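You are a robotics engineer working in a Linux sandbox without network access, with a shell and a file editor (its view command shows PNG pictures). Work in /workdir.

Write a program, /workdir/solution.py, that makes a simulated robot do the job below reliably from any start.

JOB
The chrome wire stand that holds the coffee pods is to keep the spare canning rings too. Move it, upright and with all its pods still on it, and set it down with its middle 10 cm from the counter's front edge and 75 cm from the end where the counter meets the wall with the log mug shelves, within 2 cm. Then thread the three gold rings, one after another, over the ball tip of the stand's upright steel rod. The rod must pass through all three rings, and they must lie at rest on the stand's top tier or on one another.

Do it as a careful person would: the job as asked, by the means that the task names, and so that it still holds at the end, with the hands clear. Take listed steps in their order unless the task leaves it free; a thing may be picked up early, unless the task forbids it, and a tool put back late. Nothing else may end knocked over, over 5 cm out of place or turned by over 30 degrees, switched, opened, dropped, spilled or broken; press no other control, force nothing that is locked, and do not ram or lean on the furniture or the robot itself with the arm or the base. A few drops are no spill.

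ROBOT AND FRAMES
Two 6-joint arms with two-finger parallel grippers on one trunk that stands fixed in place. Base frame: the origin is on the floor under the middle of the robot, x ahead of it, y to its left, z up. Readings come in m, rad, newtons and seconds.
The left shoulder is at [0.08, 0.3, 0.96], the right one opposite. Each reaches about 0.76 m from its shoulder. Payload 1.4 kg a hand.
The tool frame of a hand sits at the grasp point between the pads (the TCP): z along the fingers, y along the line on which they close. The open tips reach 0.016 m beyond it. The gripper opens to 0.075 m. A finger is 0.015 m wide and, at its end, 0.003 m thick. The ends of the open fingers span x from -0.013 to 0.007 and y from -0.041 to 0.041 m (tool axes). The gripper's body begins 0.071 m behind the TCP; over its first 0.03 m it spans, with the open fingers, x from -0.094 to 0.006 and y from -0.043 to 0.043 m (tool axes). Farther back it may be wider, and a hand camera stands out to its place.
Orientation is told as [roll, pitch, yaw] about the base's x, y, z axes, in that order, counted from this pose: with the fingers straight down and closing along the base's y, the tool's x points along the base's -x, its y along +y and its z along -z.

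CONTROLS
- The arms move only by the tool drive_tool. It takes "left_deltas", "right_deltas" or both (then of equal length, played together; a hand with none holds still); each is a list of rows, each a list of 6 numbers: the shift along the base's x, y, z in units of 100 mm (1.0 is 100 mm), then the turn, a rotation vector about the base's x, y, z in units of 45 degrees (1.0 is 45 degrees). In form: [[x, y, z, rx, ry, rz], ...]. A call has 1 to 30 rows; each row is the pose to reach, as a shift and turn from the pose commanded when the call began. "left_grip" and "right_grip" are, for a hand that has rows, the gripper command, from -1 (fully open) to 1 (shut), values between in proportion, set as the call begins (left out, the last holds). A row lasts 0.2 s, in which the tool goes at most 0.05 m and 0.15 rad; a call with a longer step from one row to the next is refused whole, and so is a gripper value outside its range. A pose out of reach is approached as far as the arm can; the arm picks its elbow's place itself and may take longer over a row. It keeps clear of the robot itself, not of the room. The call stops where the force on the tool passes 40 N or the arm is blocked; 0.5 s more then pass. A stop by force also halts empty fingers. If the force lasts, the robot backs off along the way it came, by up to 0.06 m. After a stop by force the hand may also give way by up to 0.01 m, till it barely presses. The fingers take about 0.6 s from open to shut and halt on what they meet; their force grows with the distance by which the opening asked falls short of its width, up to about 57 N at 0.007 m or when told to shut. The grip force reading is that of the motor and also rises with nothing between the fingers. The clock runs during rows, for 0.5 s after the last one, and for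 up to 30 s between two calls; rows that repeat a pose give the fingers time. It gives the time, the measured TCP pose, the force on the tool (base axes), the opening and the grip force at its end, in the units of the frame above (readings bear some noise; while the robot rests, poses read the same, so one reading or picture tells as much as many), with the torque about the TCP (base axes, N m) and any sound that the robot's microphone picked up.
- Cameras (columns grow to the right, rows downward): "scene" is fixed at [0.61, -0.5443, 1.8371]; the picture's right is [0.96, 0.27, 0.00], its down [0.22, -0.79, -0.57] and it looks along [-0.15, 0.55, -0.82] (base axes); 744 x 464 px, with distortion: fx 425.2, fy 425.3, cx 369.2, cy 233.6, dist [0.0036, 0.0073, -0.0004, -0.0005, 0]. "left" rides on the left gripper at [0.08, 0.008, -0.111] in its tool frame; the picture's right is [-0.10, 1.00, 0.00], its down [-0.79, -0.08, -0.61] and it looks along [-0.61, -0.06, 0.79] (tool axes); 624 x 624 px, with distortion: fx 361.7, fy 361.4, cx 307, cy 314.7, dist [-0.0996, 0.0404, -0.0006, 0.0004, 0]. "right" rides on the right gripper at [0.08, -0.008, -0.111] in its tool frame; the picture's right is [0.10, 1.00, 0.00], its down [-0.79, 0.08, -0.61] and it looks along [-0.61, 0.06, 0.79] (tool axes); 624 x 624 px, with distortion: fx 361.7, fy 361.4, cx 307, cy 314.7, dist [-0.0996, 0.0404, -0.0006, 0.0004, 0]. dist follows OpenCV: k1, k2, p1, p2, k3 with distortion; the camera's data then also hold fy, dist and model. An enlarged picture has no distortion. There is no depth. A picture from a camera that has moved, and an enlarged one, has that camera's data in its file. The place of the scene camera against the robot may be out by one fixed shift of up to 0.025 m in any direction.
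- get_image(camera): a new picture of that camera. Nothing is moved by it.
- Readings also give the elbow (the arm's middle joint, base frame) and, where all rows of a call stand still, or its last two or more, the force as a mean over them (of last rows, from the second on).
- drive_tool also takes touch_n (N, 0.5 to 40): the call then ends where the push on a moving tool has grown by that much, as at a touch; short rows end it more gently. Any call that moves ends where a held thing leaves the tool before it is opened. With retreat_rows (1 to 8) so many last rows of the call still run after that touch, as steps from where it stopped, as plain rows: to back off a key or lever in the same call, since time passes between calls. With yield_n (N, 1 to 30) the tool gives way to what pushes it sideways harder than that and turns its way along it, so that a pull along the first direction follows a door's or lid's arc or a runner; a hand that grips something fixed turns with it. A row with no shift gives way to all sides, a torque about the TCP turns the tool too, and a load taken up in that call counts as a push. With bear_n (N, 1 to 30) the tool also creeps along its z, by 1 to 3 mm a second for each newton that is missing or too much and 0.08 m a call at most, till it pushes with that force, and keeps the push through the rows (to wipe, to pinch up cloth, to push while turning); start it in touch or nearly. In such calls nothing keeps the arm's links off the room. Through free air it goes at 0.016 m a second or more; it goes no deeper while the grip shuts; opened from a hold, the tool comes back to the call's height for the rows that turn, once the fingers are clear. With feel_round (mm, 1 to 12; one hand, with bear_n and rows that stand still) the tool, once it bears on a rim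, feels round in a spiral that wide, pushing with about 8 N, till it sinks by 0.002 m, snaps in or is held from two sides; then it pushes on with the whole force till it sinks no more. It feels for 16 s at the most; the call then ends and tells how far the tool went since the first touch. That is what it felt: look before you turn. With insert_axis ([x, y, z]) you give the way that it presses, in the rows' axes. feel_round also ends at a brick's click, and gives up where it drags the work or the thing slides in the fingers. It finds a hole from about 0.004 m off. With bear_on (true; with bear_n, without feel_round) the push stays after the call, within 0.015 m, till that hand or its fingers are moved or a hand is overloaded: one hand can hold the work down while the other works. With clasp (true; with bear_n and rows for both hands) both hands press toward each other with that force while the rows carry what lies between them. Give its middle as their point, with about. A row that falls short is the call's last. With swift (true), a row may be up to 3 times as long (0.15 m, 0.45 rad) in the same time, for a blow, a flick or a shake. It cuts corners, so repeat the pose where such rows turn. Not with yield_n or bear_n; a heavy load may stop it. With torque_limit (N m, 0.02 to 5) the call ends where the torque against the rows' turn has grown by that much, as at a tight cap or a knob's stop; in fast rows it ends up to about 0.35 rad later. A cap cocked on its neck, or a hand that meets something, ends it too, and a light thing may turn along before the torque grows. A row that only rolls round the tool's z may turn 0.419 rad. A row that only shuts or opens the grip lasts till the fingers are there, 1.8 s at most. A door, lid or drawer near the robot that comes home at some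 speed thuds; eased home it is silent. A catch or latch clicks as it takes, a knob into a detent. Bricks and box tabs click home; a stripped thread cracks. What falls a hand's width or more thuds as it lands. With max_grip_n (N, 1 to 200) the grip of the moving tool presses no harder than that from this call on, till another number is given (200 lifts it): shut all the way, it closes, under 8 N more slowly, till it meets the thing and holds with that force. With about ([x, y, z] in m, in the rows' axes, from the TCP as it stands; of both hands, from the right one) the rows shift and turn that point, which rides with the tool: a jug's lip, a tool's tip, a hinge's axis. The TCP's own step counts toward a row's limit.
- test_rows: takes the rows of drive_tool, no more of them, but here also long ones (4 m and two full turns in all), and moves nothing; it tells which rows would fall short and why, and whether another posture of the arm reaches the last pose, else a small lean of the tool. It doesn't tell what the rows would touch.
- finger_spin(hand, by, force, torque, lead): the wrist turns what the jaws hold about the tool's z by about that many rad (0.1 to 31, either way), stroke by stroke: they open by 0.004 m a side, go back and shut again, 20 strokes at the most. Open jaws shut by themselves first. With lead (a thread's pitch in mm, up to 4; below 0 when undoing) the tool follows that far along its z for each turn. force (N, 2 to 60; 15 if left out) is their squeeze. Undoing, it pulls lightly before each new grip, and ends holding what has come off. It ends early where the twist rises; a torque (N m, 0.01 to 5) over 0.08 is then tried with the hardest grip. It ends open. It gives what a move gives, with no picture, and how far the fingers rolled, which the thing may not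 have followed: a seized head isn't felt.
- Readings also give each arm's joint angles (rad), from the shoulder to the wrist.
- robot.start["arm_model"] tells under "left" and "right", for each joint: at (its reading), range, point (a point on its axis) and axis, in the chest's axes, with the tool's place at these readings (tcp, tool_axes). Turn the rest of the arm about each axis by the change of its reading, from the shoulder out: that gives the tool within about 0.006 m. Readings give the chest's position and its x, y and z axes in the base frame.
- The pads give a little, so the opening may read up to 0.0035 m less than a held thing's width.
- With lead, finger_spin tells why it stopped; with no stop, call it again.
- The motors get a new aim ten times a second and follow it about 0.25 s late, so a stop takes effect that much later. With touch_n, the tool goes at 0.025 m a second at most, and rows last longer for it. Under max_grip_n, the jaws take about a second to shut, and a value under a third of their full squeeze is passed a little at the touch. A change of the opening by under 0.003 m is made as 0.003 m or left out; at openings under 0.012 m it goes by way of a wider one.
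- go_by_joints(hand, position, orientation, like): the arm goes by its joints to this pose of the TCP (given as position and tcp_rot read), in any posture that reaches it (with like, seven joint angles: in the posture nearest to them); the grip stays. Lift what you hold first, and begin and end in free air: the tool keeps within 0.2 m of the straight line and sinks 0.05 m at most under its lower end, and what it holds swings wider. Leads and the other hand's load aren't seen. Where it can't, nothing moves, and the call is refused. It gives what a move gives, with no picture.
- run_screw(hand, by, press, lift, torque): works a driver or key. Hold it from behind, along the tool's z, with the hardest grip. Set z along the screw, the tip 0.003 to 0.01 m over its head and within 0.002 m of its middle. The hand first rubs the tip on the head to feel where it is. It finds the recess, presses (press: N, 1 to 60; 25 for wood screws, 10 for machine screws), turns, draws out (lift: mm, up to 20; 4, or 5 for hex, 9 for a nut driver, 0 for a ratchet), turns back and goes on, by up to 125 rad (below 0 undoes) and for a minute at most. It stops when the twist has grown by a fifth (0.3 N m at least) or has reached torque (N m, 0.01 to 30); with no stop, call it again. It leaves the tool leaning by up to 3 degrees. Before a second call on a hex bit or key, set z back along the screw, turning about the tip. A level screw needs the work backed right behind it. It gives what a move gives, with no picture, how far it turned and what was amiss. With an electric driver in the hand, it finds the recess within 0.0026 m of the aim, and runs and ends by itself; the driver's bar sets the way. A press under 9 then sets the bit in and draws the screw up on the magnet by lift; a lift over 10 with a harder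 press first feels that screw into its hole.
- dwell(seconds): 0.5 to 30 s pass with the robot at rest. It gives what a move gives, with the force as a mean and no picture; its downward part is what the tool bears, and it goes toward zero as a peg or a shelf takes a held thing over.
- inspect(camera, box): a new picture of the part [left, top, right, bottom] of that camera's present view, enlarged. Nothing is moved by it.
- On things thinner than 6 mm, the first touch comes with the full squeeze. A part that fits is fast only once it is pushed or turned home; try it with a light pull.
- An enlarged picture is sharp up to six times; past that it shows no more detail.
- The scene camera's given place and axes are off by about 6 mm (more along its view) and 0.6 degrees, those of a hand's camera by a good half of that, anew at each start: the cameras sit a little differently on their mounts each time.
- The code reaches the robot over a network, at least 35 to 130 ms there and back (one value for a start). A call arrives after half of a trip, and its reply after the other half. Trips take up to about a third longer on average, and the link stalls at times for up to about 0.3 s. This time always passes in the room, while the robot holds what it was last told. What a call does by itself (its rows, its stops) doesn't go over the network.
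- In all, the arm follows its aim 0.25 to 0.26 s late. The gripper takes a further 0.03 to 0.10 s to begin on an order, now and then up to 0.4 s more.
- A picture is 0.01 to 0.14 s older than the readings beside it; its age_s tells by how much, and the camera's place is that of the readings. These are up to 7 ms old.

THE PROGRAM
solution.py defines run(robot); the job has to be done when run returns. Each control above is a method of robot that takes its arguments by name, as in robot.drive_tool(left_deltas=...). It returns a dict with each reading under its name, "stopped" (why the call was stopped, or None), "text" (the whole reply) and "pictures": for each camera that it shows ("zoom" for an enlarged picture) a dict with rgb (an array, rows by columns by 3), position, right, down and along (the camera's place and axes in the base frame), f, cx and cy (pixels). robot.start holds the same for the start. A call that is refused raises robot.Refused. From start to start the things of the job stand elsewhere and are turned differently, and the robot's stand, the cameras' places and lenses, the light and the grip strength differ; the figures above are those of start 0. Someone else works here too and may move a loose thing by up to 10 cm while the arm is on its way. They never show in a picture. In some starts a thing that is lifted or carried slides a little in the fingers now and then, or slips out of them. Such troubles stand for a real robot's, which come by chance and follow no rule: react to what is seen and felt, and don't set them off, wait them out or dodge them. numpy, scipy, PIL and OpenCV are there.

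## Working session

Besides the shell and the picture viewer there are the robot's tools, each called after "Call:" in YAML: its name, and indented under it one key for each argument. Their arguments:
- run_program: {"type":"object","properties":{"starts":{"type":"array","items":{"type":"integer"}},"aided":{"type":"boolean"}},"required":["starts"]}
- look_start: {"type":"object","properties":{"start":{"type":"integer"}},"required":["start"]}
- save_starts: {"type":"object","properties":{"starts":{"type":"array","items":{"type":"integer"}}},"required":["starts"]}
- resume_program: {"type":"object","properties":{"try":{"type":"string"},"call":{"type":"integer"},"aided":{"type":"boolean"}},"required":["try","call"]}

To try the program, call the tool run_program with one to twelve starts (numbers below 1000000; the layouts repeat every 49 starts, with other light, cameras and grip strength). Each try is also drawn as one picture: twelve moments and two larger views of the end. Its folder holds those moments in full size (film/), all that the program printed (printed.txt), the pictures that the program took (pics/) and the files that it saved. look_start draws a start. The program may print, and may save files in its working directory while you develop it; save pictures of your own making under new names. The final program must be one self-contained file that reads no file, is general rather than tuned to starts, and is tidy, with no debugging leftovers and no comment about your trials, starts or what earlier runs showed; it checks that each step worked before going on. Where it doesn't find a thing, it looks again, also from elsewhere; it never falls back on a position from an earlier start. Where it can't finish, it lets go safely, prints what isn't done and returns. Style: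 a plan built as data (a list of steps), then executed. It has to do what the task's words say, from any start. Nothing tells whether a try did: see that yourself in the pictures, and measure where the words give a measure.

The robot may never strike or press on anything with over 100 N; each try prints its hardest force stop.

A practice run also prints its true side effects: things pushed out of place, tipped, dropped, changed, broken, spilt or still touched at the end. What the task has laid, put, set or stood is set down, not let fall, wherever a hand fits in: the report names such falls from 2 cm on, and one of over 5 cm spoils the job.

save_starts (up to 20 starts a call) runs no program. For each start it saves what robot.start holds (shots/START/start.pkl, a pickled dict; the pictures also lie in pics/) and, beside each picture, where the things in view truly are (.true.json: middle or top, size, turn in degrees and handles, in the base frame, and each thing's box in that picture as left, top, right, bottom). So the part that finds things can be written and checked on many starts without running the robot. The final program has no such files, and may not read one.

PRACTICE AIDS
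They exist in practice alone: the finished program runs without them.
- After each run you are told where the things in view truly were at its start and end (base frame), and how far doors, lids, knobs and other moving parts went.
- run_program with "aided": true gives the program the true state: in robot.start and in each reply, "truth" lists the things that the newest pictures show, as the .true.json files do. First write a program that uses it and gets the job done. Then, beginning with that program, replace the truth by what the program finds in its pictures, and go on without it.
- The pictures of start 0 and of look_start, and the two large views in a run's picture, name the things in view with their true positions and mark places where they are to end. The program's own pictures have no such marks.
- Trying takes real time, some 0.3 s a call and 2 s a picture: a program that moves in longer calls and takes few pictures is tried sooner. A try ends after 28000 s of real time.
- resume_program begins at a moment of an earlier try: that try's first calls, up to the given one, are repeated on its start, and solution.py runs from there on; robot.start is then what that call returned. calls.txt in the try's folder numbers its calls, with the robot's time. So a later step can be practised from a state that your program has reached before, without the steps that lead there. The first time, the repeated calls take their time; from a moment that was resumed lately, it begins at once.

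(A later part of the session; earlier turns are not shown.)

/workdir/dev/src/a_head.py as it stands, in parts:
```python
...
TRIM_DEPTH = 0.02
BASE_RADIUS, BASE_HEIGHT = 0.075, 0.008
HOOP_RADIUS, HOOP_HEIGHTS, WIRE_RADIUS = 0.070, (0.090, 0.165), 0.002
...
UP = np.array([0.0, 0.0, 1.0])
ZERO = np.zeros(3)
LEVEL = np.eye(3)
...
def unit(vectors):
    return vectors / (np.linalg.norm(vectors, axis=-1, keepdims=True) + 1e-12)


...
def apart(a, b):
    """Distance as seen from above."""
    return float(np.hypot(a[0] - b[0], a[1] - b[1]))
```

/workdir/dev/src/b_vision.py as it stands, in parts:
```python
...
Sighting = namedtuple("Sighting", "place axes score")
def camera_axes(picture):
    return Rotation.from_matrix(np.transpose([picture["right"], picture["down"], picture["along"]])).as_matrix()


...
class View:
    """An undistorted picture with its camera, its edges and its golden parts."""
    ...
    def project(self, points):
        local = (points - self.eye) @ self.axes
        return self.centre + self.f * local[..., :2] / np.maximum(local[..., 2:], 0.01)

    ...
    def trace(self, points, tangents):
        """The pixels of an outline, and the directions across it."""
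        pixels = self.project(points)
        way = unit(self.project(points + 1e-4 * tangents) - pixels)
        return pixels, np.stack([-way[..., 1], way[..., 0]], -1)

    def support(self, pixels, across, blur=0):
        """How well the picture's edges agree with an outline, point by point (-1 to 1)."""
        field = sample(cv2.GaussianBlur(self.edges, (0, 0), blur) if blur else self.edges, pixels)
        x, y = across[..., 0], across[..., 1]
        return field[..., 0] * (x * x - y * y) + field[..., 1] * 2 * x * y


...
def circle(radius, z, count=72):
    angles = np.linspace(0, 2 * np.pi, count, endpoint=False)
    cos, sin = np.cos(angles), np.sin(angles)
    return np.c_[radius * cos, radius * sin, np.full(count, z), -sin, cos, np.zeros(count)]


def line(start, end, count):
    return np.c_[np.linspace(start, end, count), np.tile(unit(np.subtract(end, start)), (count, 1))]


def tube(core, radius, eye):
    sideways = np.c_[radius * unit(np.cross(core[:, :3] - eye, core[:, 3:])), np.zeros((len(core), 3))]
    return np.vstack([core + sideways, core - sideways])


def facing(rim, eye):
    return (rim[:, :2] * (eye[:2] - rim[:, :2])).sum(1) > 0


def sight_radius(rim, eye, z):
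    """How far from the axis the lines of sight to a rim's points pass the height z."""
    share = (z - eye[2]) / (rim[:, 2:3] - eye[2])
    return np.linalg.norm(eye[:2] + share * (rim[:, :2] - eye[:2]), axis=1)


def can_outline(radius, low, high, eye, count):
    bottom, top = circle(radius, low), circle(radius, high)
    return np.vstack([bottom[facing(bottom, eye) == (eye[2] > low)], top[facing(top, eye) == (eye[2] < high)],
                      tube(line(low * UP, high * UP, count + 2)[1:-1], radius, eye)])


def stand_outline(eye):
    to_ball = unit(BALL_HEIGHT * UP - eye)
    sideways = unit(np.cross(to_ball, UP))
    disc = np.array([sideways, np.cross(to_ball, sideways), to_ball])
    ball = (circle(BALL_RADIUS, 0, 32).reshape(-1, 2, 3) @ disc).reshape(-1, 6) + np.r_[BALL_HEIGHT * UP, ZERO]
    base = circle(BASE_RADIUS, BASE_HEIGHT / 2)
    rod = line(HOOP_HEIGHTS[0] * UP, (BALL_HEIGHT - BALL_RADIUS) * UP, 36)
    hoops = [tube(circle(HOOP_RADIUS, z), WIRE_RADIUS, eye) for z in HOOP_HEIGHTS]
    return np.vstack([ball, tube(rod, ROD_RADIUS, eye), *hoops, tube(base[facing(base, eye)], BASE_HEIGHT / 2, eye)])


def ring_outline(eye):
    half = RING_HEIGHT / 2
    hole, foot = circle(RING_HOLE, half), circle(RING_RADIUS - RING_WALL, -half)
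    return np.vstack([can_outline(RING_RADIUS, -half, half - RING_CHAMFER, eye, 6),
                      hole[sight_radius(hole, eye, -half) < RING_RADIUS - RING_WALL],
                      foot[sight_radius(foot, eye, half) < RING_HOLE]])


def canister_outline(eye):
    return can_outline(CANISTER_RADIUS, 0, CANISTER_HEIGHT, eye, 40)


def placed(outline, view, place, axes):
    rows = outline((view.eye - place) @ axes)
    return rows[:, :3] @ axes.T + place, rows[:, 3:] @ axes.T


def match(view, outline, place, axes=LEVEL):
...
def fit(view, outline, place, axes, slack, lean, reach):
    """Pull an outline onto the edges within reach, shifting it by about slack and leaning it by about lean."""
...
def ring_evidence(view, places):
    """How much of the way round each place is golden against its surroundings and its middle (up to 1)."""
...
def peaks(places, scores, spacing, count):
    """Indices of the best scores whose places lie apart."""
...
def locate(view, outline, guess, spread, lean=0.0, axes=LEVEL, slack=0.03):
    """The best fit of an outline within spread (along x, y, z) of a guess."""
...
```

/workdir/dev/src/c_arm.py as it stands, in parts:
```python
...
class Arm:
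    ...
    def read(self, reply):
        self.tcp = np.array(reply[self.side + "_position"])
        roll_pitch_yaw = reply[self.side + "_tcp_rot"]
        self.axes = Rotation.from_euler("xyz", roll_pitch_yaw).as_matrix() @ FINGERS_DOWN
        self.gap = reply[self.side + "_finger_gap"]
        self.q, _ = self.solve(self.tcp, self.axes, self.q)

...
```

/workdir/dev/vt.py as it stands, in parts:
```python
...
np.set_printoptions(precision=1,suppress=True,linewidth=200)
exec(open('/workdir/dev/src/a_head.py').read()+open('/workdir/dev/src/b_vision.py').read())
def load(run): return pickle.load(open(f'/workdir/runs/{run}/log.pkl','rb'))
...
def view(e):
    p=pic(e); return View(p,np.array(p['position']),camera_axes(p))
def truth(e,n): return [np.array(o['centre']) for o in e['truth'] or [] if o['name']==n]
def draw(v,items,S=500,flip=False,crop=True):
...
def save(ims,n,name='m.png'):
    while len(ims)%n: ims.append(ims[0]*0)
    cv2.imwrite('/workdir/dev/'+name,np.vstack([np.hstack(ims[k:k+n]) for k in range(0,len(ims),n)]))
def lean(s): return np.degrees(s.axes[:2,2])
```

View /workdir/dev/m.png

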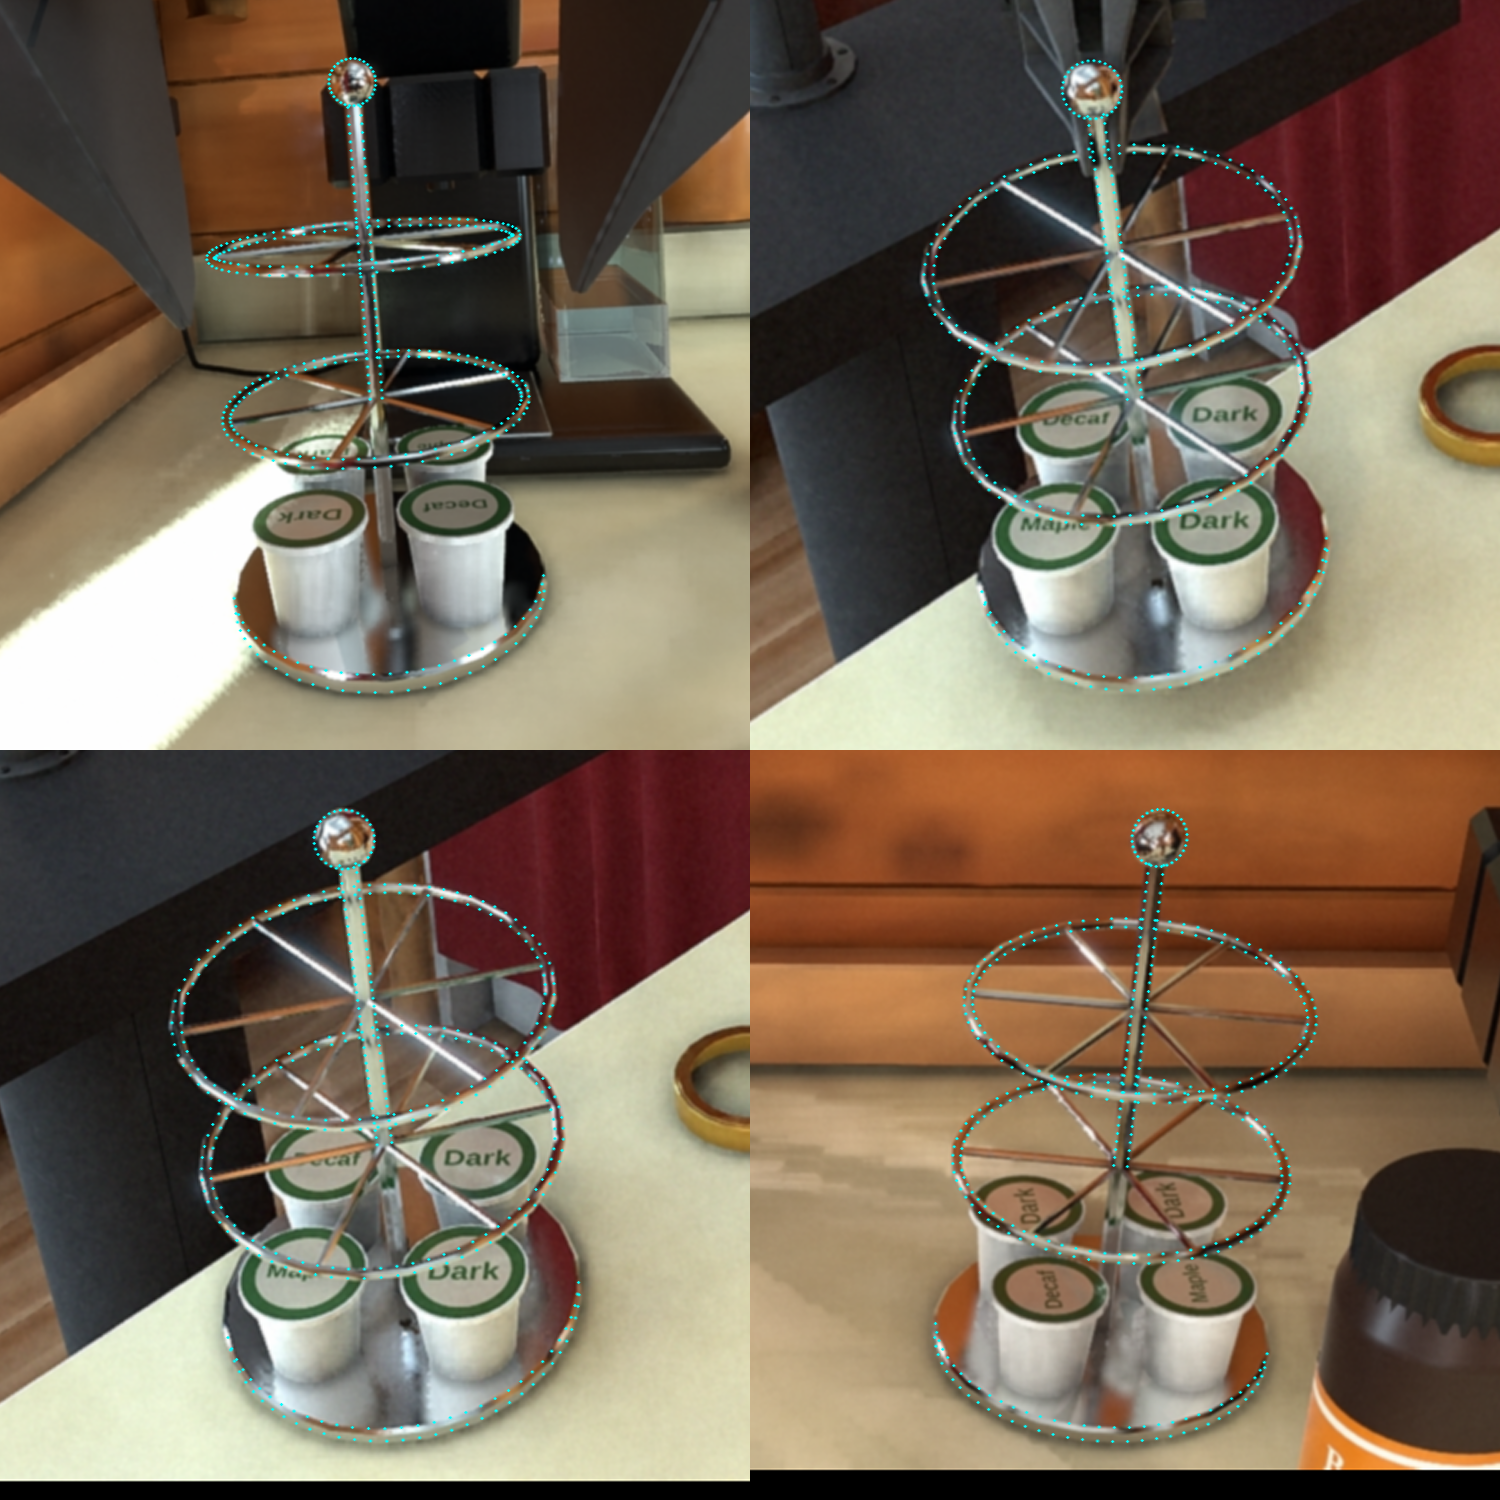

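```bash
cd /workdir/dev; cat > t3.py <<'E'
from vt import *
items=[]
for run in ('007_start0','008_start1','008_start2','008_start3'):
    L=load(run)
    for i,e in enumerate(L):
        if e.get('tag') in('ring','ringfar','ringpre','held','above','through','relay') and truth(e,'canning ring'):
            v=view(e); 
            if e['tag'] in('above','through','held','relay'): T=min(truth(e,'canning ring'),key=lambda q:np.linalg.norm(q-e['state'][e['cam']+'_position']))
            else: T=min(truth(e,'canning ring'),key=lambda q:np.linalg.norm(v.project(q)-v.size/2))
            ax=LEVEL
            if e['tag'] in('above','through'):
                rp=e['state'][e['cam']+'_tcp_rot']; H=Rotation.from_euler('xyz',rp).as_matrix(); ax=H@H0.T@ax0
            t=time.time(); sp=np.array([.08,.08,.02]) if e['tag'] in('ringfar','ringpre') else np.array([.03,.03,.025])
            s=locate(v,ring_outline,T,sp,.02 if e['cam']=='scene' else .08,ax)
            if e['tag']=='held': H0=Rotation.from_euler('xyz',e['state'][e['cam']+'_tcp_rot']).as_matrix(); ax0=s.axes
            print(run[-1],i,e['cam'],e['tag'],(s.place-T)*1000,lean(s),'%.2f %.2f'%(s.score,ring_evidence(v,s.place[None])[0])) if run!='007_start0' else 0
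            items.append([v,s,e['tag'],run])
save([draw(v,[(ring_outline,s)],375,v.eye[2]<1.4) for v,s,t,r in items if r=='008_start1'][:16],4)
pickle.dump([(v.__dict__,tuple(s),t) for v,s,t,r in items if t in('ring','ringfar','ringpre','held')][:36],open('/tmp/ri.pkl','wb'))
E
time python3 t3.py
```

```text
1 4 scene ring [-17.9   5.6 -10.7] [-0.2  0.1] 0.66 1.00
1 5 scene ring [-16.5   4.  -11. ] [-0.3  0.3] 0.72 1.00
1 6 scene ring [-14.1   1.4 -10.3] [-0.8  0. ] 0.63 1.00
1 21 right ringfar [ 0.  -7.4 11.3] [-2.4  3.5] 0.71 1.00
1 22 right ringpre [-1.3 -2.3  9.7] [-2.8  3.4] 0.61 1.00
1 24 right held [22.2  0.8 15.9] [2.7 2.2] 0.57 -0.11
1 25 right above [-3.8 -1.3 10.6] [-13.6  -3.4] 0.40 0.40
1 26 right through [-16.   32.8 -30.1] [-2.5 -2. ] 0.50 -0.02
1 33 left ringfar [-0.2  5.7 -7.8] [ 2.1 -0.7] 0.68 1.00
1 34 left ringpre [ 2.6  5.9 -6. ] [ 1.8 -0.5] 0.60 0.90
1 36 left held [-12.8  11.4  15.6] [6.9 2.3] 0.55 -0.16
1 37 left relay [ 2.5  5.9 -4.9] [ 3.2 -0.8] 0.61 0.87
1 40 right ringfar [ 3.8  6.5 14.7] [-3.9  0.3] 0.70 1.00
1 41 right ringpre [30.  11.5 -3.5] [5.7 0.2] 0.41 -0.01
1 42 right ringfar [ 6.8  1.7 14.3] [-4.1  0.7] 0.70 1.00
1 43 right ringpre [ 1.3  4.6 12.9] [-4.1  0.7] 0.65 1.00
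1 45 right held [ 0.5  4.3 14.8] [-4.5  0.1] 0.67 0.50
1 46 right above [-3.  -2.2 14.4] [-15.6  -3.5] 0.44 0.09
1 47 right through [  2.5  -2.3 -25.6] [-2.9  2.3] 0.62 0.90
1 54 left ringfar [-1.4  1.8 -8.4] [ 2.2 -0.1] 0.72 1.00
1 55 left ringpre [-0.1  1.  -6.6] [ 2.  -0.1] 0.63 0.94
1 57 left held [ 1.9  3.2 -6.1] [4.3 3.6] 0.65 0.66
1 58 left relay [-6.   5.4 11. ] [7.5 0.2] 0.60 -0.29
1 61 right ringfar [ 2.8  5.4 15. ] [-3.9  0.4] 0.71 1.00
1 62 right ringpre [ 0.6  4.1 13.4] [-4.1  0.3] 0.64 1.00
1 64 right held [-1.1  4.  14.5] [-3.6 -1.2] 0.60 0.77
1 65 right above [-2.9 -1.9 14.3] [-16.   -5.7] 0.51 0.26
1 66 right through [  2.3  -2.1 -30.6] [-6.   1.6] 0.60 0.53
2 4 scene ring [-11.5   8.  -11.9] [-0.3  0.4] 0.67 1.00
2 5 scene ring [ -9.8   8.  -12.1] [0.  0.5] 0.70 1.00
2 6 scene ring [ -5.    7.5 -17.8] [-0.3 -0.5] 0.66 1.00
2 21 right ringfar [ 3.5 -4.1  9.5] [-2.7 -0.7] 0.66 1.00
2 22 right ringpre [ 0.7 -5.3  8.2] [-2.7 -0.7] 0.58 1.00
2 24 right held [-15.2   3.5  24.2] [ 3.5 -0.4] 0.53 0.02
2 25 right above [37.2 12.9 16.7] [-6.9  3.3] 0.42 -0.09
2 26 right through [-10.3  34.4 -33.3] [-1.3 -2. ] 0.42 -0.07
2 33 left ringfar [10.3 -6.5 -0.6] [-0.8 -1.6] 0.65 1.00
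2 34 left ringpre [11.3 -4.9 -0.1] [-1.1 -1.9] 0.60 0.83
2 36 left held [ 18.1 -17.9   8.3] [5.5 1.2] 0.54 -0.13
2 37 left relay [ 8.4 -7.3 16.7] [-0.8  1.8] 0.55 -0.36
2 40 right ringfar [-2.1 11.3  7.5] [-0.1 -3.6] 0.71 1.00
2 41 right ringpre [-0.8  6.2  6.6] [-0.1 -3.7] 0.66 1.00
2 43 right held [-0.5  5.1  7.4] [-2.5 -0.9] 0.64 0.73
2 44 right above [ 30.9 -17.3  18.7] [-5.1  6.8] 0.36 -0.36
2 45 right through [-40.7 -26.6  12.1] [ 5.6 -0.3] 0.49 0.35
2 52 left ringfar [11.5 -1.1 -1.5] [-0.7 -1.9] 0.68 1.00
2 53 left ringpre [10.2 -2.3 -1.3] [-0.7 -1.9] 0.56 1.00
2 55 left held [10.5 -5.3 -0.6] [0.2 2.2] 0.64 0.75
2 56 left relay [ 7.8 -7.1 15.9] [1.1 1.6] 0.57 -0.39
2 59 right ringfar [-0.9 10.5  7.3] [-0.2 -3.7] 0.70 0.99
2 60 right ringpre [-1.3  6.8  6.6] [-0.1 -3.7] 0.62 1.00
2 62 right held [-1.3  5.8  7.2] [-3.7 -0.1] 0.63 0.82
2 63 right above [-2.  -1.7  6.9] [-12.6  -1.7] 0.48 0.33
2 64 right through [-13.9 -32.1  10.2] [-0.6  1.9] 0.50 -0.10
3 4 scene ring [11.6  3.  -7.5] [0.2 0.4] 0.69 1.00
3 5 scene ring [ 9.1  0.4 -8.3] [-0.1  0.7] 0.74 1.00
3 6 scene ring [  6.1  -2.1 -11.9] [-0.7 -0. ] 0.70 1.00
real	0m14.048s
user	0m12.472s
sys	0m1.896s
```

View /workdir/dev/m.png

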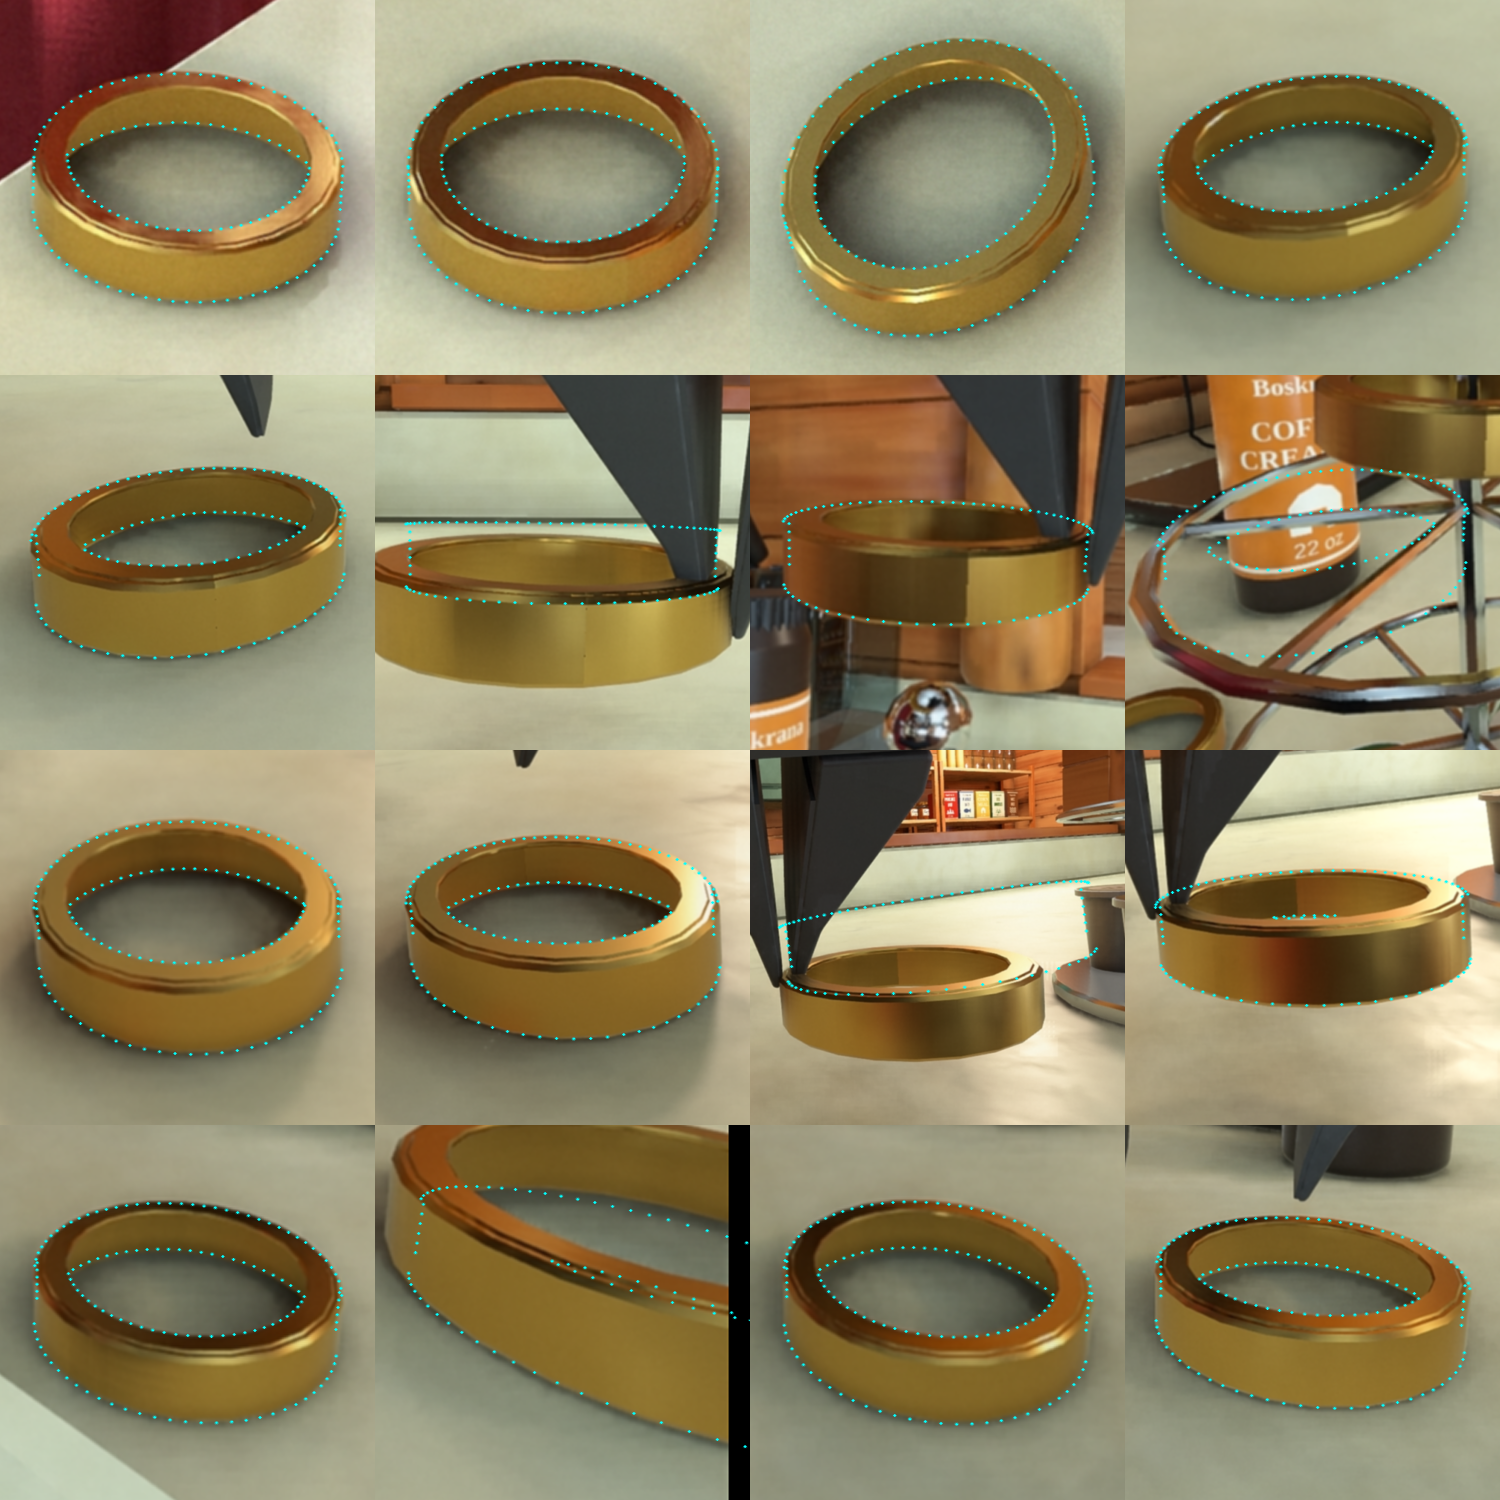

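```bash
cd /workdir/dev; cat > t4.py <<'E'
from vt import *
L=load('008_start1')
for i in (37,38,39,40,41,42): print(i,L[i]['tag'],[ (q*1000).tolist() for q in truth(L[i],'canning ring')])
items=[]
for d,s,t in pickle.load(open('/tmp/ri.pkl','rb')):
    v=View.__new__(View); v.__dict__=d; s=Sighting(*s)
    if s.score>.58 and ring_evidence(v,s.place[None])[0]>.45: items.append([v,s,t])
def mk(x):
    R,zb,Rt,zt,Rs,zs,Rh,zh,Rf=x/1000
    def o(eye):
        bottom,top,sh,hole,foot=circle(R,zb),circle(Rt,zt),circle(Rs,zs),circle(Rh,zh),circle(Rf,zb)
        f=facing(bottom,eye)
        return np.vstack([bottom[f],top[~f],sh[f],hole,foot[sight_radius(foot,eye,zh)<Rh],tube(line(zb*UP,zs*UP,10)[1:-1],R,eye)])
    return o
x=np.array([36.85,-7.5,36,7.5,37,6,29,7.5,36.])
def ev(x,refit):
    o=mk(x); t=0
    for it in items:
        v,s,_=it
        if refit: it[1]=s=fit(v,o,s.place,s.axes,.03,.04,.001)
        t+=v.support(*[a[None] for a in v.trace(*placed(o,v,s.place,s.axes))],1.0).mean()
    return t/len(items)
for rnd in range(12):
    ev(x,True)
    for k in range(1,9):
        ds=np.array([-1,-.5,-.2,-.1,0,.1,.2,.5,1])*(1 if rnd<4 else .4)
        sc=[ev(x+d*np.eye(9)[k],False) for d in ds]; x[k]+=ds[np.argmax(sc)]
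    print(np.round(x,2).tolist(),round(max(sc),4))
save([draw(v,[(mk(x),s)],500,v.eye[2]<1.4) for v,s,t in items[1::5][:6]],3)
E
time python3 t4.py
```

```text
37 relay [[502.0, 201.0, 917.0], [511.0, 60.0, 946.0], [538.0, -159.0, 1086.0]]
38 relayed [[502.0, 201.0, 917.0], [509.0, 60.0, 917.0], [538.0, -159.0, 1086.0]]
39 full [[502.0, 201.0, 917.0], [509.0, 60.0, 917.0], [538.0, -159.0, 1086.0]]
40 ringfar [[502.0, 201.0, 917.0], [509.0, 60.0, 917.0], [538.0, -159.0, 1086.0]]
41 ringpre [[502.0, 201.0, 917.0], [546.0, -1.0, 917.0], [538.0, -159.0, 1086.0]]
42 ringfar [[502.0, 201.0, 917.0], [546.0, -1.0, 917.0], [538.0, -159.0, 1086.0]]
[36.85, -7.6, 36.1, 7.4, 36.9, 6.0, 29.2, 7.6, 35.5] 0.5927
[36.85, -7.6, 36.1, 7.4, 36.9, 6.0, 29.3, 7.6, 35.0] 0.5979
[36.85, -7.5, 36.1, 7.3, 37.0, 6.0, 29.3, 7.6, 34.8] 0.6015
[36.85, -7.5, 36.1, 7.3, 37.0, 6.0, 29.3, 7.6, 34.7] 0.6025
[36.85, -7.5, 36.14, 7.22, 37.0, 6.04, 29.3, 7.6, 34.62] 0.6033
[36.85, -7.46, 36.18, 7.18, 37.0, 6.04, 29.3, 7.6, 34.54] 0.6045
[36.85, -7.42, 36.22, 7.14, 37.0, 6.04, 29.3, 7.6, 34.5] 0.6048
[36.85, -7.42, 36.22, 7.1, 37.0, 6.08, 29.3, 7.6, 34.5] 0.6049
[36.85, -7.46, 36.26, 7.06, 37.0, 6.08, 29.3, 7.6, 34.5] 0.6052
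[36.85, -7.42, 36.3, 7.02, 37.0, 6.08, 29.26, 7.6, 34.46] 0.6054
[36.85, -7.42, 36.3, 7.02, 37.0, 6.08, 29.26, 7.6, 34.46] 0.6055
[36.85, -7.42, 36.3, 7.02, 37.0, 6.08, 29.26, 7.6, 34.46] 0.6055
real	0m54.343s
user	0m54.016s
sys	0m0.524s
```

View /workdir/dev/m.png

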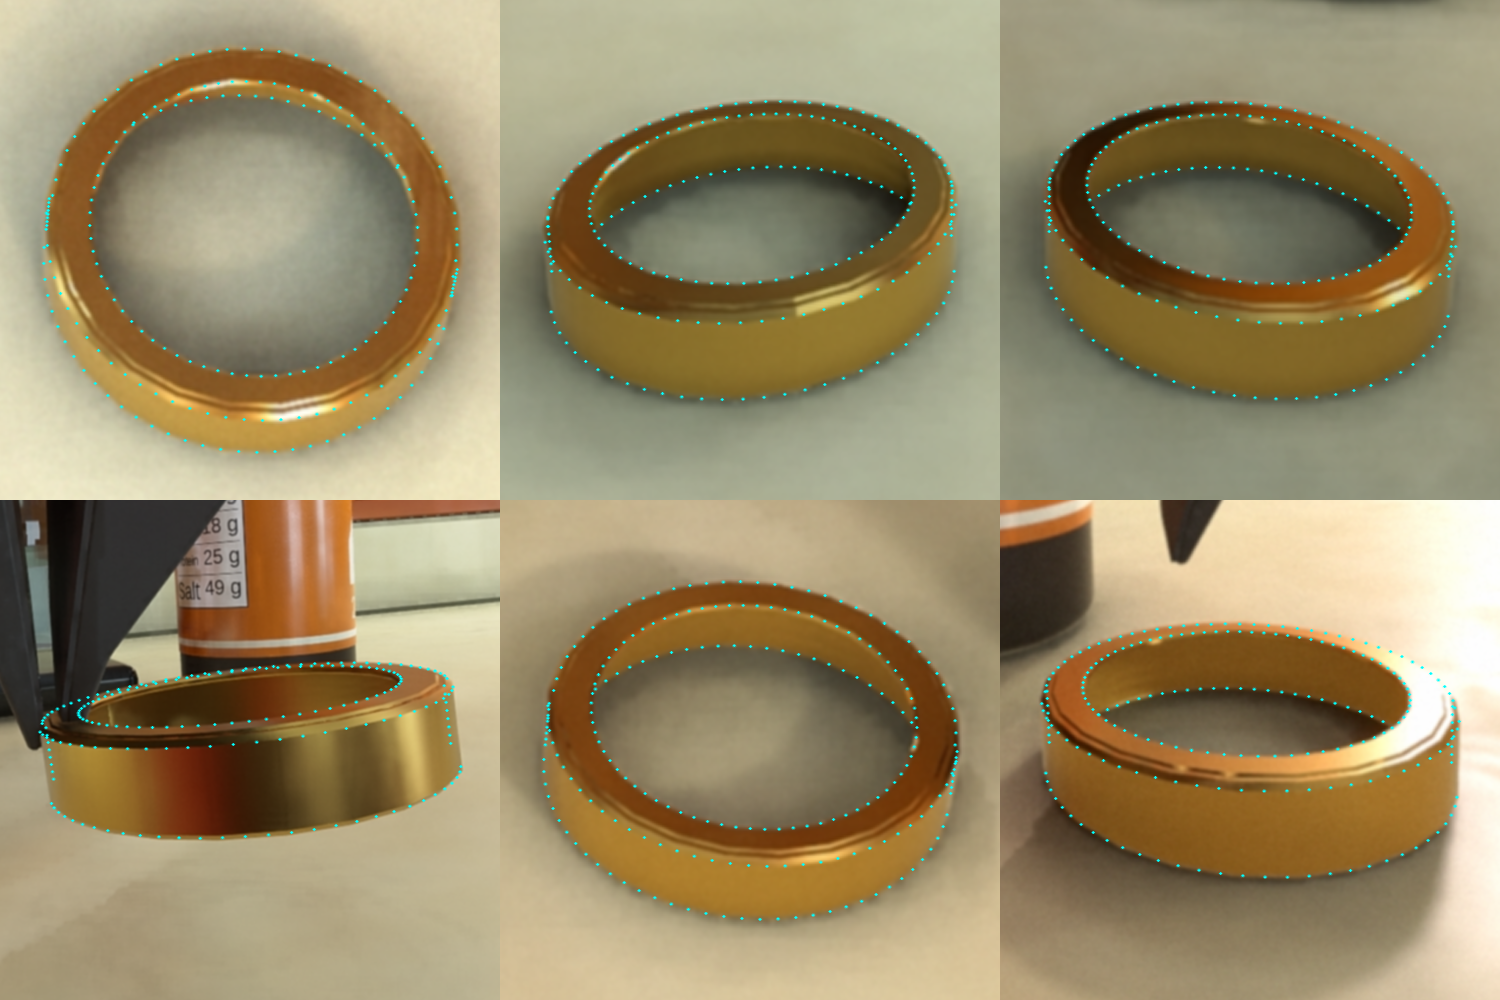

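```bash
cd /workdir/dev/src; python3 - <<'E'
s=open('b_vision.py').read()
a=s.index('def can_outline'); b=s.index('def placed(')
s=s[:a]+'''def stand_outline(eye):
    to_ball = unit(BALL_HEIGHT * UP - eye)
    sideways = unit(np.cross(to_ball, UP))
    disc = np.array([sideways, np.cross(to_ball, sideways), to_ball])
    ball = (circle(BALL_RADIUS, 0, 32).reshape(-1, 2, 3) @ disc).reshape(-1, 6) + np.r_[BALL_HEIGHT * UP, ZERO]
    rod = tube(line(HOOP_HEIGHTS[0] * UP, (BALL_HEIGHT - BALL_RADIUS) * UP, 36), ROD_RADIUS, eye)
    hoops = [tube(circle(HOOP_RADIUS, z), WIRE_RADIUS, eye) for z in HOOP_HEIGHTS]
    base = np.vstack([circle(BASE_RADIUS, 0), circle(BASE_RADIUS, BASE_HEIGHT)])
    return np.vstack([ball, rod, *hoops, base[facing(base, eye)]])


def ring_outline(eye):
    half = RING_HEIGHT / 2
    wall = np.vstack([circle(RING_RADIUS, -half), circle(RING_RADIUS, half - RING_CHAMFER)])
    top = circle(RING_RADIUS - RING_CHAMFER / 2, half - RING_CHAMFER / 3)
    foot = circle(RING_RADIUS - RING_WALL, -half)
    sides = tube(line(-0.7 * half * UP, 0.5 * half * UP, 10), RING_RADIUS, eye)
    return np.vstack([wall[facing(wall, eye)], top[~facing(top, eye)], sides, circle(RING_HOLE, half),
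                      foot[sight_radius(foot, eye, half) < RING_HOLE]])


def canister_outline(eye):
    rims = np.vstack([circle(CANISTER_RADIUS, z) for z in (0, *LABEL_HEIGHTS)])
    sides = tube(line(ZERO, LABEL_HEIGHTS[1] * UP, 50), CANISTER_RADIUS, eye)
    return np.vstack([rims[facing(rims, eye)], sides])


'''+s[b:]
open('b_vision.py','w').write(s)
s=open('a_head.py').read()
a=s.index('BASE_RADIUS'); b=s.index('UP =')
s=s[:a]+'''BASE_RADIUS, BASE_HEIGHT = 0.0744, 0.0075
HOOP_RADIUS, HOOP_HEIGHTS, WIRE_RADIUS = 0.0701, (0.0908, 0.166), 0.0018
TIER_HEIGHT = HOOP_HEIGHTS[1] + WIRE_RADIUS
ROD_RADIUS, BALL_RADIUS, BALL_HEIGHT = 0.0033, 0.0108, 0.240
RING_RADIUS, RING_HOLE, RING_HEIGHT = 0.0369, 0.0293, 0.015
RING_WALL, RING_CHAMFER = 0.0024, 0.0014
CANISTER_RADIUS, CANISTER_HEIGHT, LABEL_HEIGHTS = 0.043, 0.25, (0.03, 0.17)

'''+s[b:]
open('a_head.py','w').write(s)
E
cd ..; cat > t5.py <<'E'
from vt import *
import json
def start(s):
    st=pickle.load(open(f'../shots/{s}/start.pkl','rb')); p=dict(st['pictures']['scene'])
    K=np.array([[p['f'],0,p['cx']],[0,p['fy'],p['cy']],[0,0,1]]); K2=K.copy(); K2[1,1]=p['f']
    p['rgb']=cv2.undistort(p['rgb'],K,np.array(p['dist']),None,K2)
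    T=json.load(open(glob.glob(f'../shots/{s}/**/*scene*.true.json',recursive=True)[0])); T=T if isinstance(T,list) else T.get('things',T)
    return View(p,np.array(p['position']),camera_axes(p)),T,st
def offset(T):
    lv=[o for o in T if o['name']=='back door lever']
    return np.array(lv[0]['centre'])-[.298,.631,.98] if lv else np.array([o for o in T if o['name']=='coffee cabinet right drawer'][0]['centre'])-[0.667,-0.274,0.742]
if __name__=='__main__':
    R=[]
    for s in range(36):
        v,T,st=start(s); off=offset(T)
        g=np.stack(np.meshgrid(np.arange(.4,.9,.005),np.arange(-.65,.65,.005),[.9175]),-1).reshape(-1,3)
        sc=ring_evidence(v,g); pk=peaks(g,sc,.06,5)
        tr=np.array([o['centre'] for o in T if o['name']=='canning ring'])
        print(s,*['%.2f(%d)'%(sc[i],1000*np.linalg.norm(tr-g[i],axis=1).min()) for i in pk],'reach',[ '%.2f'%min(apart(q,(.06,.3)),apart(q,(.06,-.3))) for q in tr], [(np.array(o['centre'])-off)[:2].round(2).tolist() for o in T if 'creamer' in o['name']])
    ims=[]
    for run in ('007_start0','008_start1','008_start2','008_start3'):
        L=load(run); v=view(L[1]); off=offset(L[0]['truth'])
        s=locate(v,canister_outline,np.array([.715,.03,.91])+off,np.array([.05,.05,.01])); print(s.place-off,s.score); ims.append(draw(v,[(canister_outline,s)],375))
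    save(ims,4)
E
python3 t5.py
```

```text
0 1.00(8) 0.98(9) 0.94(10) 0.63(172) 0.49(460) reach ['0.46', '0.56', '0.51'] [[0.72, 0.03]]
1 1.00(5) 1.00(16) 0.98(11) 0.56(409) 0.54(147) reach ['0.45', '0.57', '0.55'] [[0.72, 0.03]]
2 0.99(7) 0.93(13) 0.93(11) 0.85(114) 0.46(207) reach ['0.50', '0.61', '0.55'] [[0.72, 0.03]]
3 1.00(3) 0.99(9) 0.98(11) 0.80(151) 0.43(212) reach ['0.56', '0.65', '0.63'] []
4 0.96(3) 0.89(2) 0.88(6) 0.65(180) 0.44(546) reach ['0.53', '0.55', '0.57'] [[0.72, 0.03]]
5 1.00(13) 0.99(9) 0.99(14) 0.53(126) 0.48(247) reach ['0.56', '0.53', '0.60'] [[0.72, 0.03]]
6 1.00(12) 0.99(15) 0.97(18) 0.54(162) 0.48(347) reach ['0.54', '0.56', '0.63'] []
7 1.00(14) 0.99(20) 0.98(16) 0.77(148) 0.51(189) reach ['0.55', '0.53', '0.61'] [[0.72, 0.03]]
8 1.00(2) 0.93(10) 0.93(14) 0.52(149) 0.45(273) reach ['0.47', '0.56', '0.51'] [[0.72, 0.03]]
9 0.98(16) 0.95(29) 0.94(27) 0.85(165) 0.59(129) reach ['0.52', '0.63', '0.49'] []
10 0.99(4) 0.93(12) 0.91(8) 0.81(272) 0.56(303) reach ['0.46', '0.49', '0.61'] [[0.72, 0.03]]
11 0.99(24) 0.97(16) 0.96(25) 0.63(190) 0.50(310) reach ['0.47', '0.54', '0.48'] [[0.72, 0.03]]
12 1.00(7) 0.97(20) 0.96(28) 0.61(187) 0.57(156) reach ['0.50', '0.52', '0.49'] [[0.72, 0.03]]
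13 0.98(9) 0.97(12) 0.92(4) 0.60(223) 0.52(132) reach ['0.48', '0.52', '0.57'] [[0.72, 0.03]]
14 1.00(17) 0.99(9) 0.98(18) 0.76(188) 0.61(230) reach ['0.45', '0.56', '0.52'] [[0.72, 0.03]]
15 0.99(7) 0.98(23) 0.97(21) 0.83(197) 0.58(292) reach ['0.50', '0.54', '0.49'] [[0.72, 0.03]]
16 0.96(29) 0.90(21) 0.74(14) 0.57(204) 0.54(207) reach ['0.55', '0.58', '0.54'] []
17 0.96(4) 0.96(6) 0.93(10) 0.82(157) 0.47(208) reach ['0.55', '0.55', '0.49'] [[0.72, 0.03]]
18 1.00(6) 0.99(6) 0.95(5) 0.75(210) 0.46(299) reach ['0.49', '0.56', '0.48'] []
19 0.99(22) 0.97(25) 0.97(19) 0.47(137) 0.44(265) reach ['0.46', '0.55', '0.48'] []
20 1.00(7) 0.99(2) 0.97(5) 0.80(164) 0.55(132) reach ['0.53', '0.56', '0.48'] [[0.72, 0.03]]
21 1.00(8) 1.00(7) 0.98(7) 0.82(197) 0.58(254) reach ['0.50', '0.54', '0.51'] [[0.72, 0.03]]
22 1.00(11) 1.00(12) 0.97(10) 0.80(212) 0.61(145) reach ['0.55', '0.62', '0.49'] []
23 0.98(12) 0.97(19) 0.96(15) 0.78(198) 0.58(273) reach ['0.52', '0.51', '0.54'] [[0.72, 0.03]]
24 0.99(22) 0.94(34) 0.93(31) 0.75(204) 0.47(252) reach ['0.51', '0.52', '0.58'] []
25 1.00(4) 0.98(7) 0.98(2) 0.67(172) 0.55(419) reach ['0.49', '0.56', '0.50'] []
26 1.00(18) 0.91(12) 0.83(136) 0.73(14) 0.46(281) reach ['0.53', '0.48', '0.50'] []
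27 1.00(5) 1.00(11) 0.99(8) 0.78(202) 0.61(279) reach ['0.53', '0.61', '0.57'] []
28 1.00(8) 1.00(3) 0.99(2) 0.82(190) 0.61(244) reach ['0.48', '0.58', '0.54'] []
29 1.00(13) 0.96(17) 0.95(20) 0.59(157) 0.50(515) reach ['0.52', '0.58', '0.56'] [[0.72, 0.03]]
30 1.00(7) 0.98(13) 0.98(13) 0.81(122) 0.60(219) reach ['0.53', '0.62', '0.60'] [[0.72, 0.03]]
31 0.98(38) 0.97(31) 0.95(42) 0.86(150) 0.55(224) reach ['0.53', '0.58', '0.44'] [[0.72, 0.03]]
32 1.00(17) 1.00(16) 1.00(27) 0.89(213) 0.60(263) reach ['0.52', '0.50', '0.60'] []
33 1.00(41) 0.97(48) 0.96(55) 0.83(159) 0.64(261) reach ['0.57', '0.61', '0.65'] []
34 1.00(16) 0.97(28) 0.90(27) 0.69(168) 0.44(242) reach ['0.56', '0.51', '0.57'] [[0.72, 0.03]]
35 1.00(8) 0.98(5) 0.98(7) 0.79(170) 0.51(233) reach ['0.60', '0.60', '0.53'] []
[0.7 0.  0.9] 0.8187165637881069
[0.7 0.  0.9] 0.7364433085317598
[0.7 0.  0.9] 0.7264931135081275
[0.7 0.  0.9] 0.7371737320339491
```

View /workdir/dev/m.png

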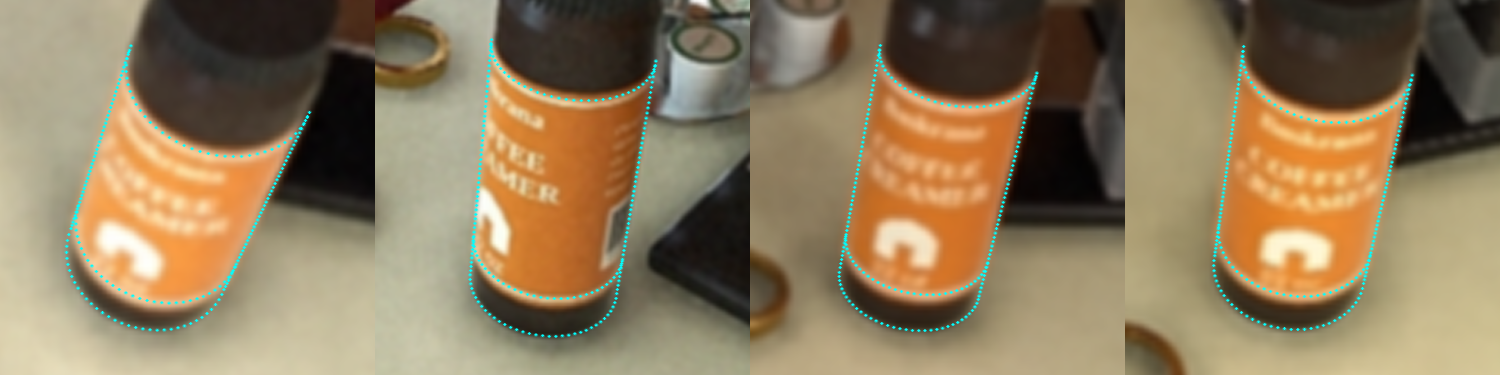

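```bash
cd /workdir/dev; cat > t6.py <<'E'
from t5 import *
np.set_printoptions(precision=3)
S=[]
for s in range(36):
    v,T,st=start(s); off=offset(T)
    S.append((np.array([o for o in T if o['name']=='pod stand'][0]['centre'])-off)[:2])
S=np.array(S); print(S[np.argsort(-S[:,0])][:14].tolist()); print(S[np.argsort(-S[:,1])][:6].tolist())
L=load('008_start1')
for i in (3,9,10,11): print(L[i]['state']['time_s'],L[i]['state']['left_position'],L[i]['pic']['position'],L[i]['pic']['along'])
print(L[0]['pics']['scene']); print(L[0]['state']['arm_model']['left']['range'])
# false-positive level of the stand search
for run in ('008_start1','008_start2'):
    L=load(run)
    for i,g in ((8,[.55,-.15,.91]),(20,[.6,.35,.91]),(33,[.65,.05,.91]),(39,[.65,.4,.91])):
        print(run,i,'%.2f'%locate(view(L[i]),stand_outline,np.array(g),np.array([.15,.15,.02]),.04).score, '%.2f'%locate(view(L[2]),stand_outline,np.array([.65,.4,.91]),np.array([.2,.2,.02]),.02).score)
E
python3 t6.py; sed -n 1,12p ../runs/008_start1/calls.txt | cut -c1-200; grep -n "right rows" ../runs/008_start1/printed.txt | sed -n 8,28p | cut -c1-150
```

```text
[[0.711, 0.415], [0.659, 0.398], [0.657, 0.326], [0.657, 0.41], [0.656, 0.294], [0.653, 0.284], [0.653, 0.326], [0.65, 0.38], [0.65, 0.37999999999999995], [0.65, 0.38], [0.65, 0.38], [0.64, 0.357], [0.6399999999999999, 0.42699999999999994], [0.638, 0.305]]
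[[0.547, 0.443], [0.6399999999999999, 0.42699999999999994], [0.615, 0.417], [0.711, 0.415], [0.5950000000000001, 0.41000000000000003], [0.657, 0.41]]
4.6 [0.2713, 0.2998, 1.002] [ 1.041 -0.502  1.565] [-0.561  0.602 -0.569]
9.8 [0.4558, 0.3043, 1.0993] [0.321 0.293 1.121] [ 0.988  0.085 -0.133]
12.5 [0.5926, 0.3246, 1.1113] [0.475 0.316 1.041] [0.842 0.062 0.536]
14.6 [0.6525, 0.3343, 1.1127] [0.535 0.326 1.043] [0.843 0.06  0.535]
{'position': array([ 1.041, -0.502,  1.565]), 'right': array([0.732, 0.682, 0.   ]), 'down': array([ 0.388, -0.416, -0.823]), 'along': array([-0.561,  0.602, -0.569]), 'f': 488.5, 'cx': 369.2, 'cy': 233.6, 'fy': 488.5, 'dist': array([ 0.004,  0.007, -0.   , -0.001,  0.   ]), 'model': 'radial', 'age_s': 0.014}
[[-2.58309, 3.01942], [-1.53589, 2.05949], [0.0, 0.0], [0.03491, 3.05433], [-1.53589, 1.53589], [0.03491, 3.10669], [-2.05949, 2.05949]]
008_start1 8 0.12 0.46
008_start1 20 0.23 0.46
008_start1 33 0.46 0.46
008_start1 39 0.23 0.46
008_start2 8 0.15 0.54
008_start2 20 0.25 0.54
008_start2 33 0.26 0.54
008_start2 39 0.25 0.54
1 2.4 s drive_tool
2 4.6 s drive_tool
3 4.7 s inspect
4 5.2 s inspect
5 5.6 s inspect
6 6.0 s inspect
7 6.4 s inspect
8 6.8 s inspect
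9 7.1 s inspect
10 7.5 s inspect
11 9.8 s drive_tool
12 10.0 s inspect
48:[44] t=57.4 right rows=1 at [0.5995, -0.3361, 0.934] tilt 45.3 yaw -3.8 gap 0.0399 F [-6.4, 0.4, 2.6]  
49:[45] t=58.2 right rows=1 at [0.6008, -0.3358, 0.9344] tilt 45.7 yaw -4.0 gap 0.0399 F [-1.9, 0.1, 1.6]  
50:[46] t=59.1 right rows=1 at [0.6006, -0.3357, 0.9339] tilt 45.6 yaw -3.8 gap 0.0399 F [-2.5, 0.0, 2.3]  
52:[48] t=61.4 right rows=3 at [0.6007, -0.3365, 0.9331] tilt 45.5 yaw -3.8 gap 0.0042 F [-4.9, 0.5, 2.5]  
53:[49] t=62.6 right rows=3 at [0.5995, -0.3374, 0.9654] tilt 45.1 yaw -4.0 gap 0.0042 F [0.4, 0.8, -3.5]  
56:[51] t=67.7 right rows=19 at [0.5393, -0.1923, 1.2049] tilt 56.5 yaw 12.1 gap 0.0042 F [4.7, 0.3, 2.8]  
57:[52] t=68.5 right rows=1 at [0.5371, -0.1945, 1.2098] tilt 57.2 yaw 12.4 gap 0.0042 F [2.9, 1.0, 2.4]  
60:[54] t=72.6 right rows=14 at [0.5417, -0.1877, 1.1192] tilt 44.7 yaw 12.3 gap 0.0042 F [7.9, 1.2, 5.5]  
63:[56] t=74.7 right rows=5 at [0.5396, -0.1904, 1.1022] tilt 45.7 yaw 12.5 gap 0.0042 F [6.1, 0.9, 4.8]  
65:[58] t=76.6 right rows=3 at [0.5396, -0.1908, 1.1017] tilt 45.6 yaw 12.4 gap 0.0222 F [3.0, 1.3, 2.9]  
67:[60] t=79.9 right rows=11 at [0.4897, -0.2011, 1.1396] tilt 45.3 yaw 12.5 gap 0.0222 F [5.4, 1.6, 4.9]  
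69:[62] t=82.0 right rows=3 at [0.4895, -0.2014, 1.1404] tilt 45.3 yaw 12.5 gap 0.0747 F [-1.6, 0.0, -2.7]  
70:[63] t=83.2 right rows=3 at [0.4135, -0.1956, 1.1509] tilt 45.1 yaw 16.5 gap 0.0747 F [4.1, 0.1, 3.7]  
72:[65] t=86.3 right rows=10 at [0.2693, -0.2994, 1.0026] tilt 15.6 yaw 0.3 gap 0.0747 F [0.0, 0.9, 1.9]  
93:[86] t=112.4 right rows=3 at [0.2696, -0.3, 1.0017] tilt 15.5 yaw 0.2 gap 0.0399 F [-1.1, 1.2, 0.1]  
94:[87] t=116.5 right rows=17 at [0.4419, 0.0462, 1.0109] tilt 41.9 yaw 42.8 gap 0.0399 F [-5.4, -4.8, -3.8]  
96:[89] t=118.4 right rows=3 at [0.4814, 0.0786, 0.9684] tilt 45.2 yaw 41.9 gap 0.0399 F [-8.8, -7.4, -3.0]  
97:[90] t=119.2 right rows=1 at [0.4802, 0.0812, 0.9659] tilt 45.2 yaw 42.2 gap 0.0399 F [4.8, 4.0, 3.1]  
100:[92] t=124.0 right rows=18 at [0.4804, -0.0137, 1.0107] tilt 42.0 yaw 42.1 gap 0.0399 F [-7.3, -3.7, -2.8]  
102:[94] t=125.7 right rows=3 at [0.518, 0.018, 0.9659] tilt 45.1 yaw 42.0 gap 0.0399 F [-7.0, -5.0, -2.7]  
104:[96] t=127.8 right rows=5 at [0.5175, 0.0185, 0.934] tilt 45.2 yaw 42.1 gap 0.0396 F [2.5, 0.8, 5.5]  
```

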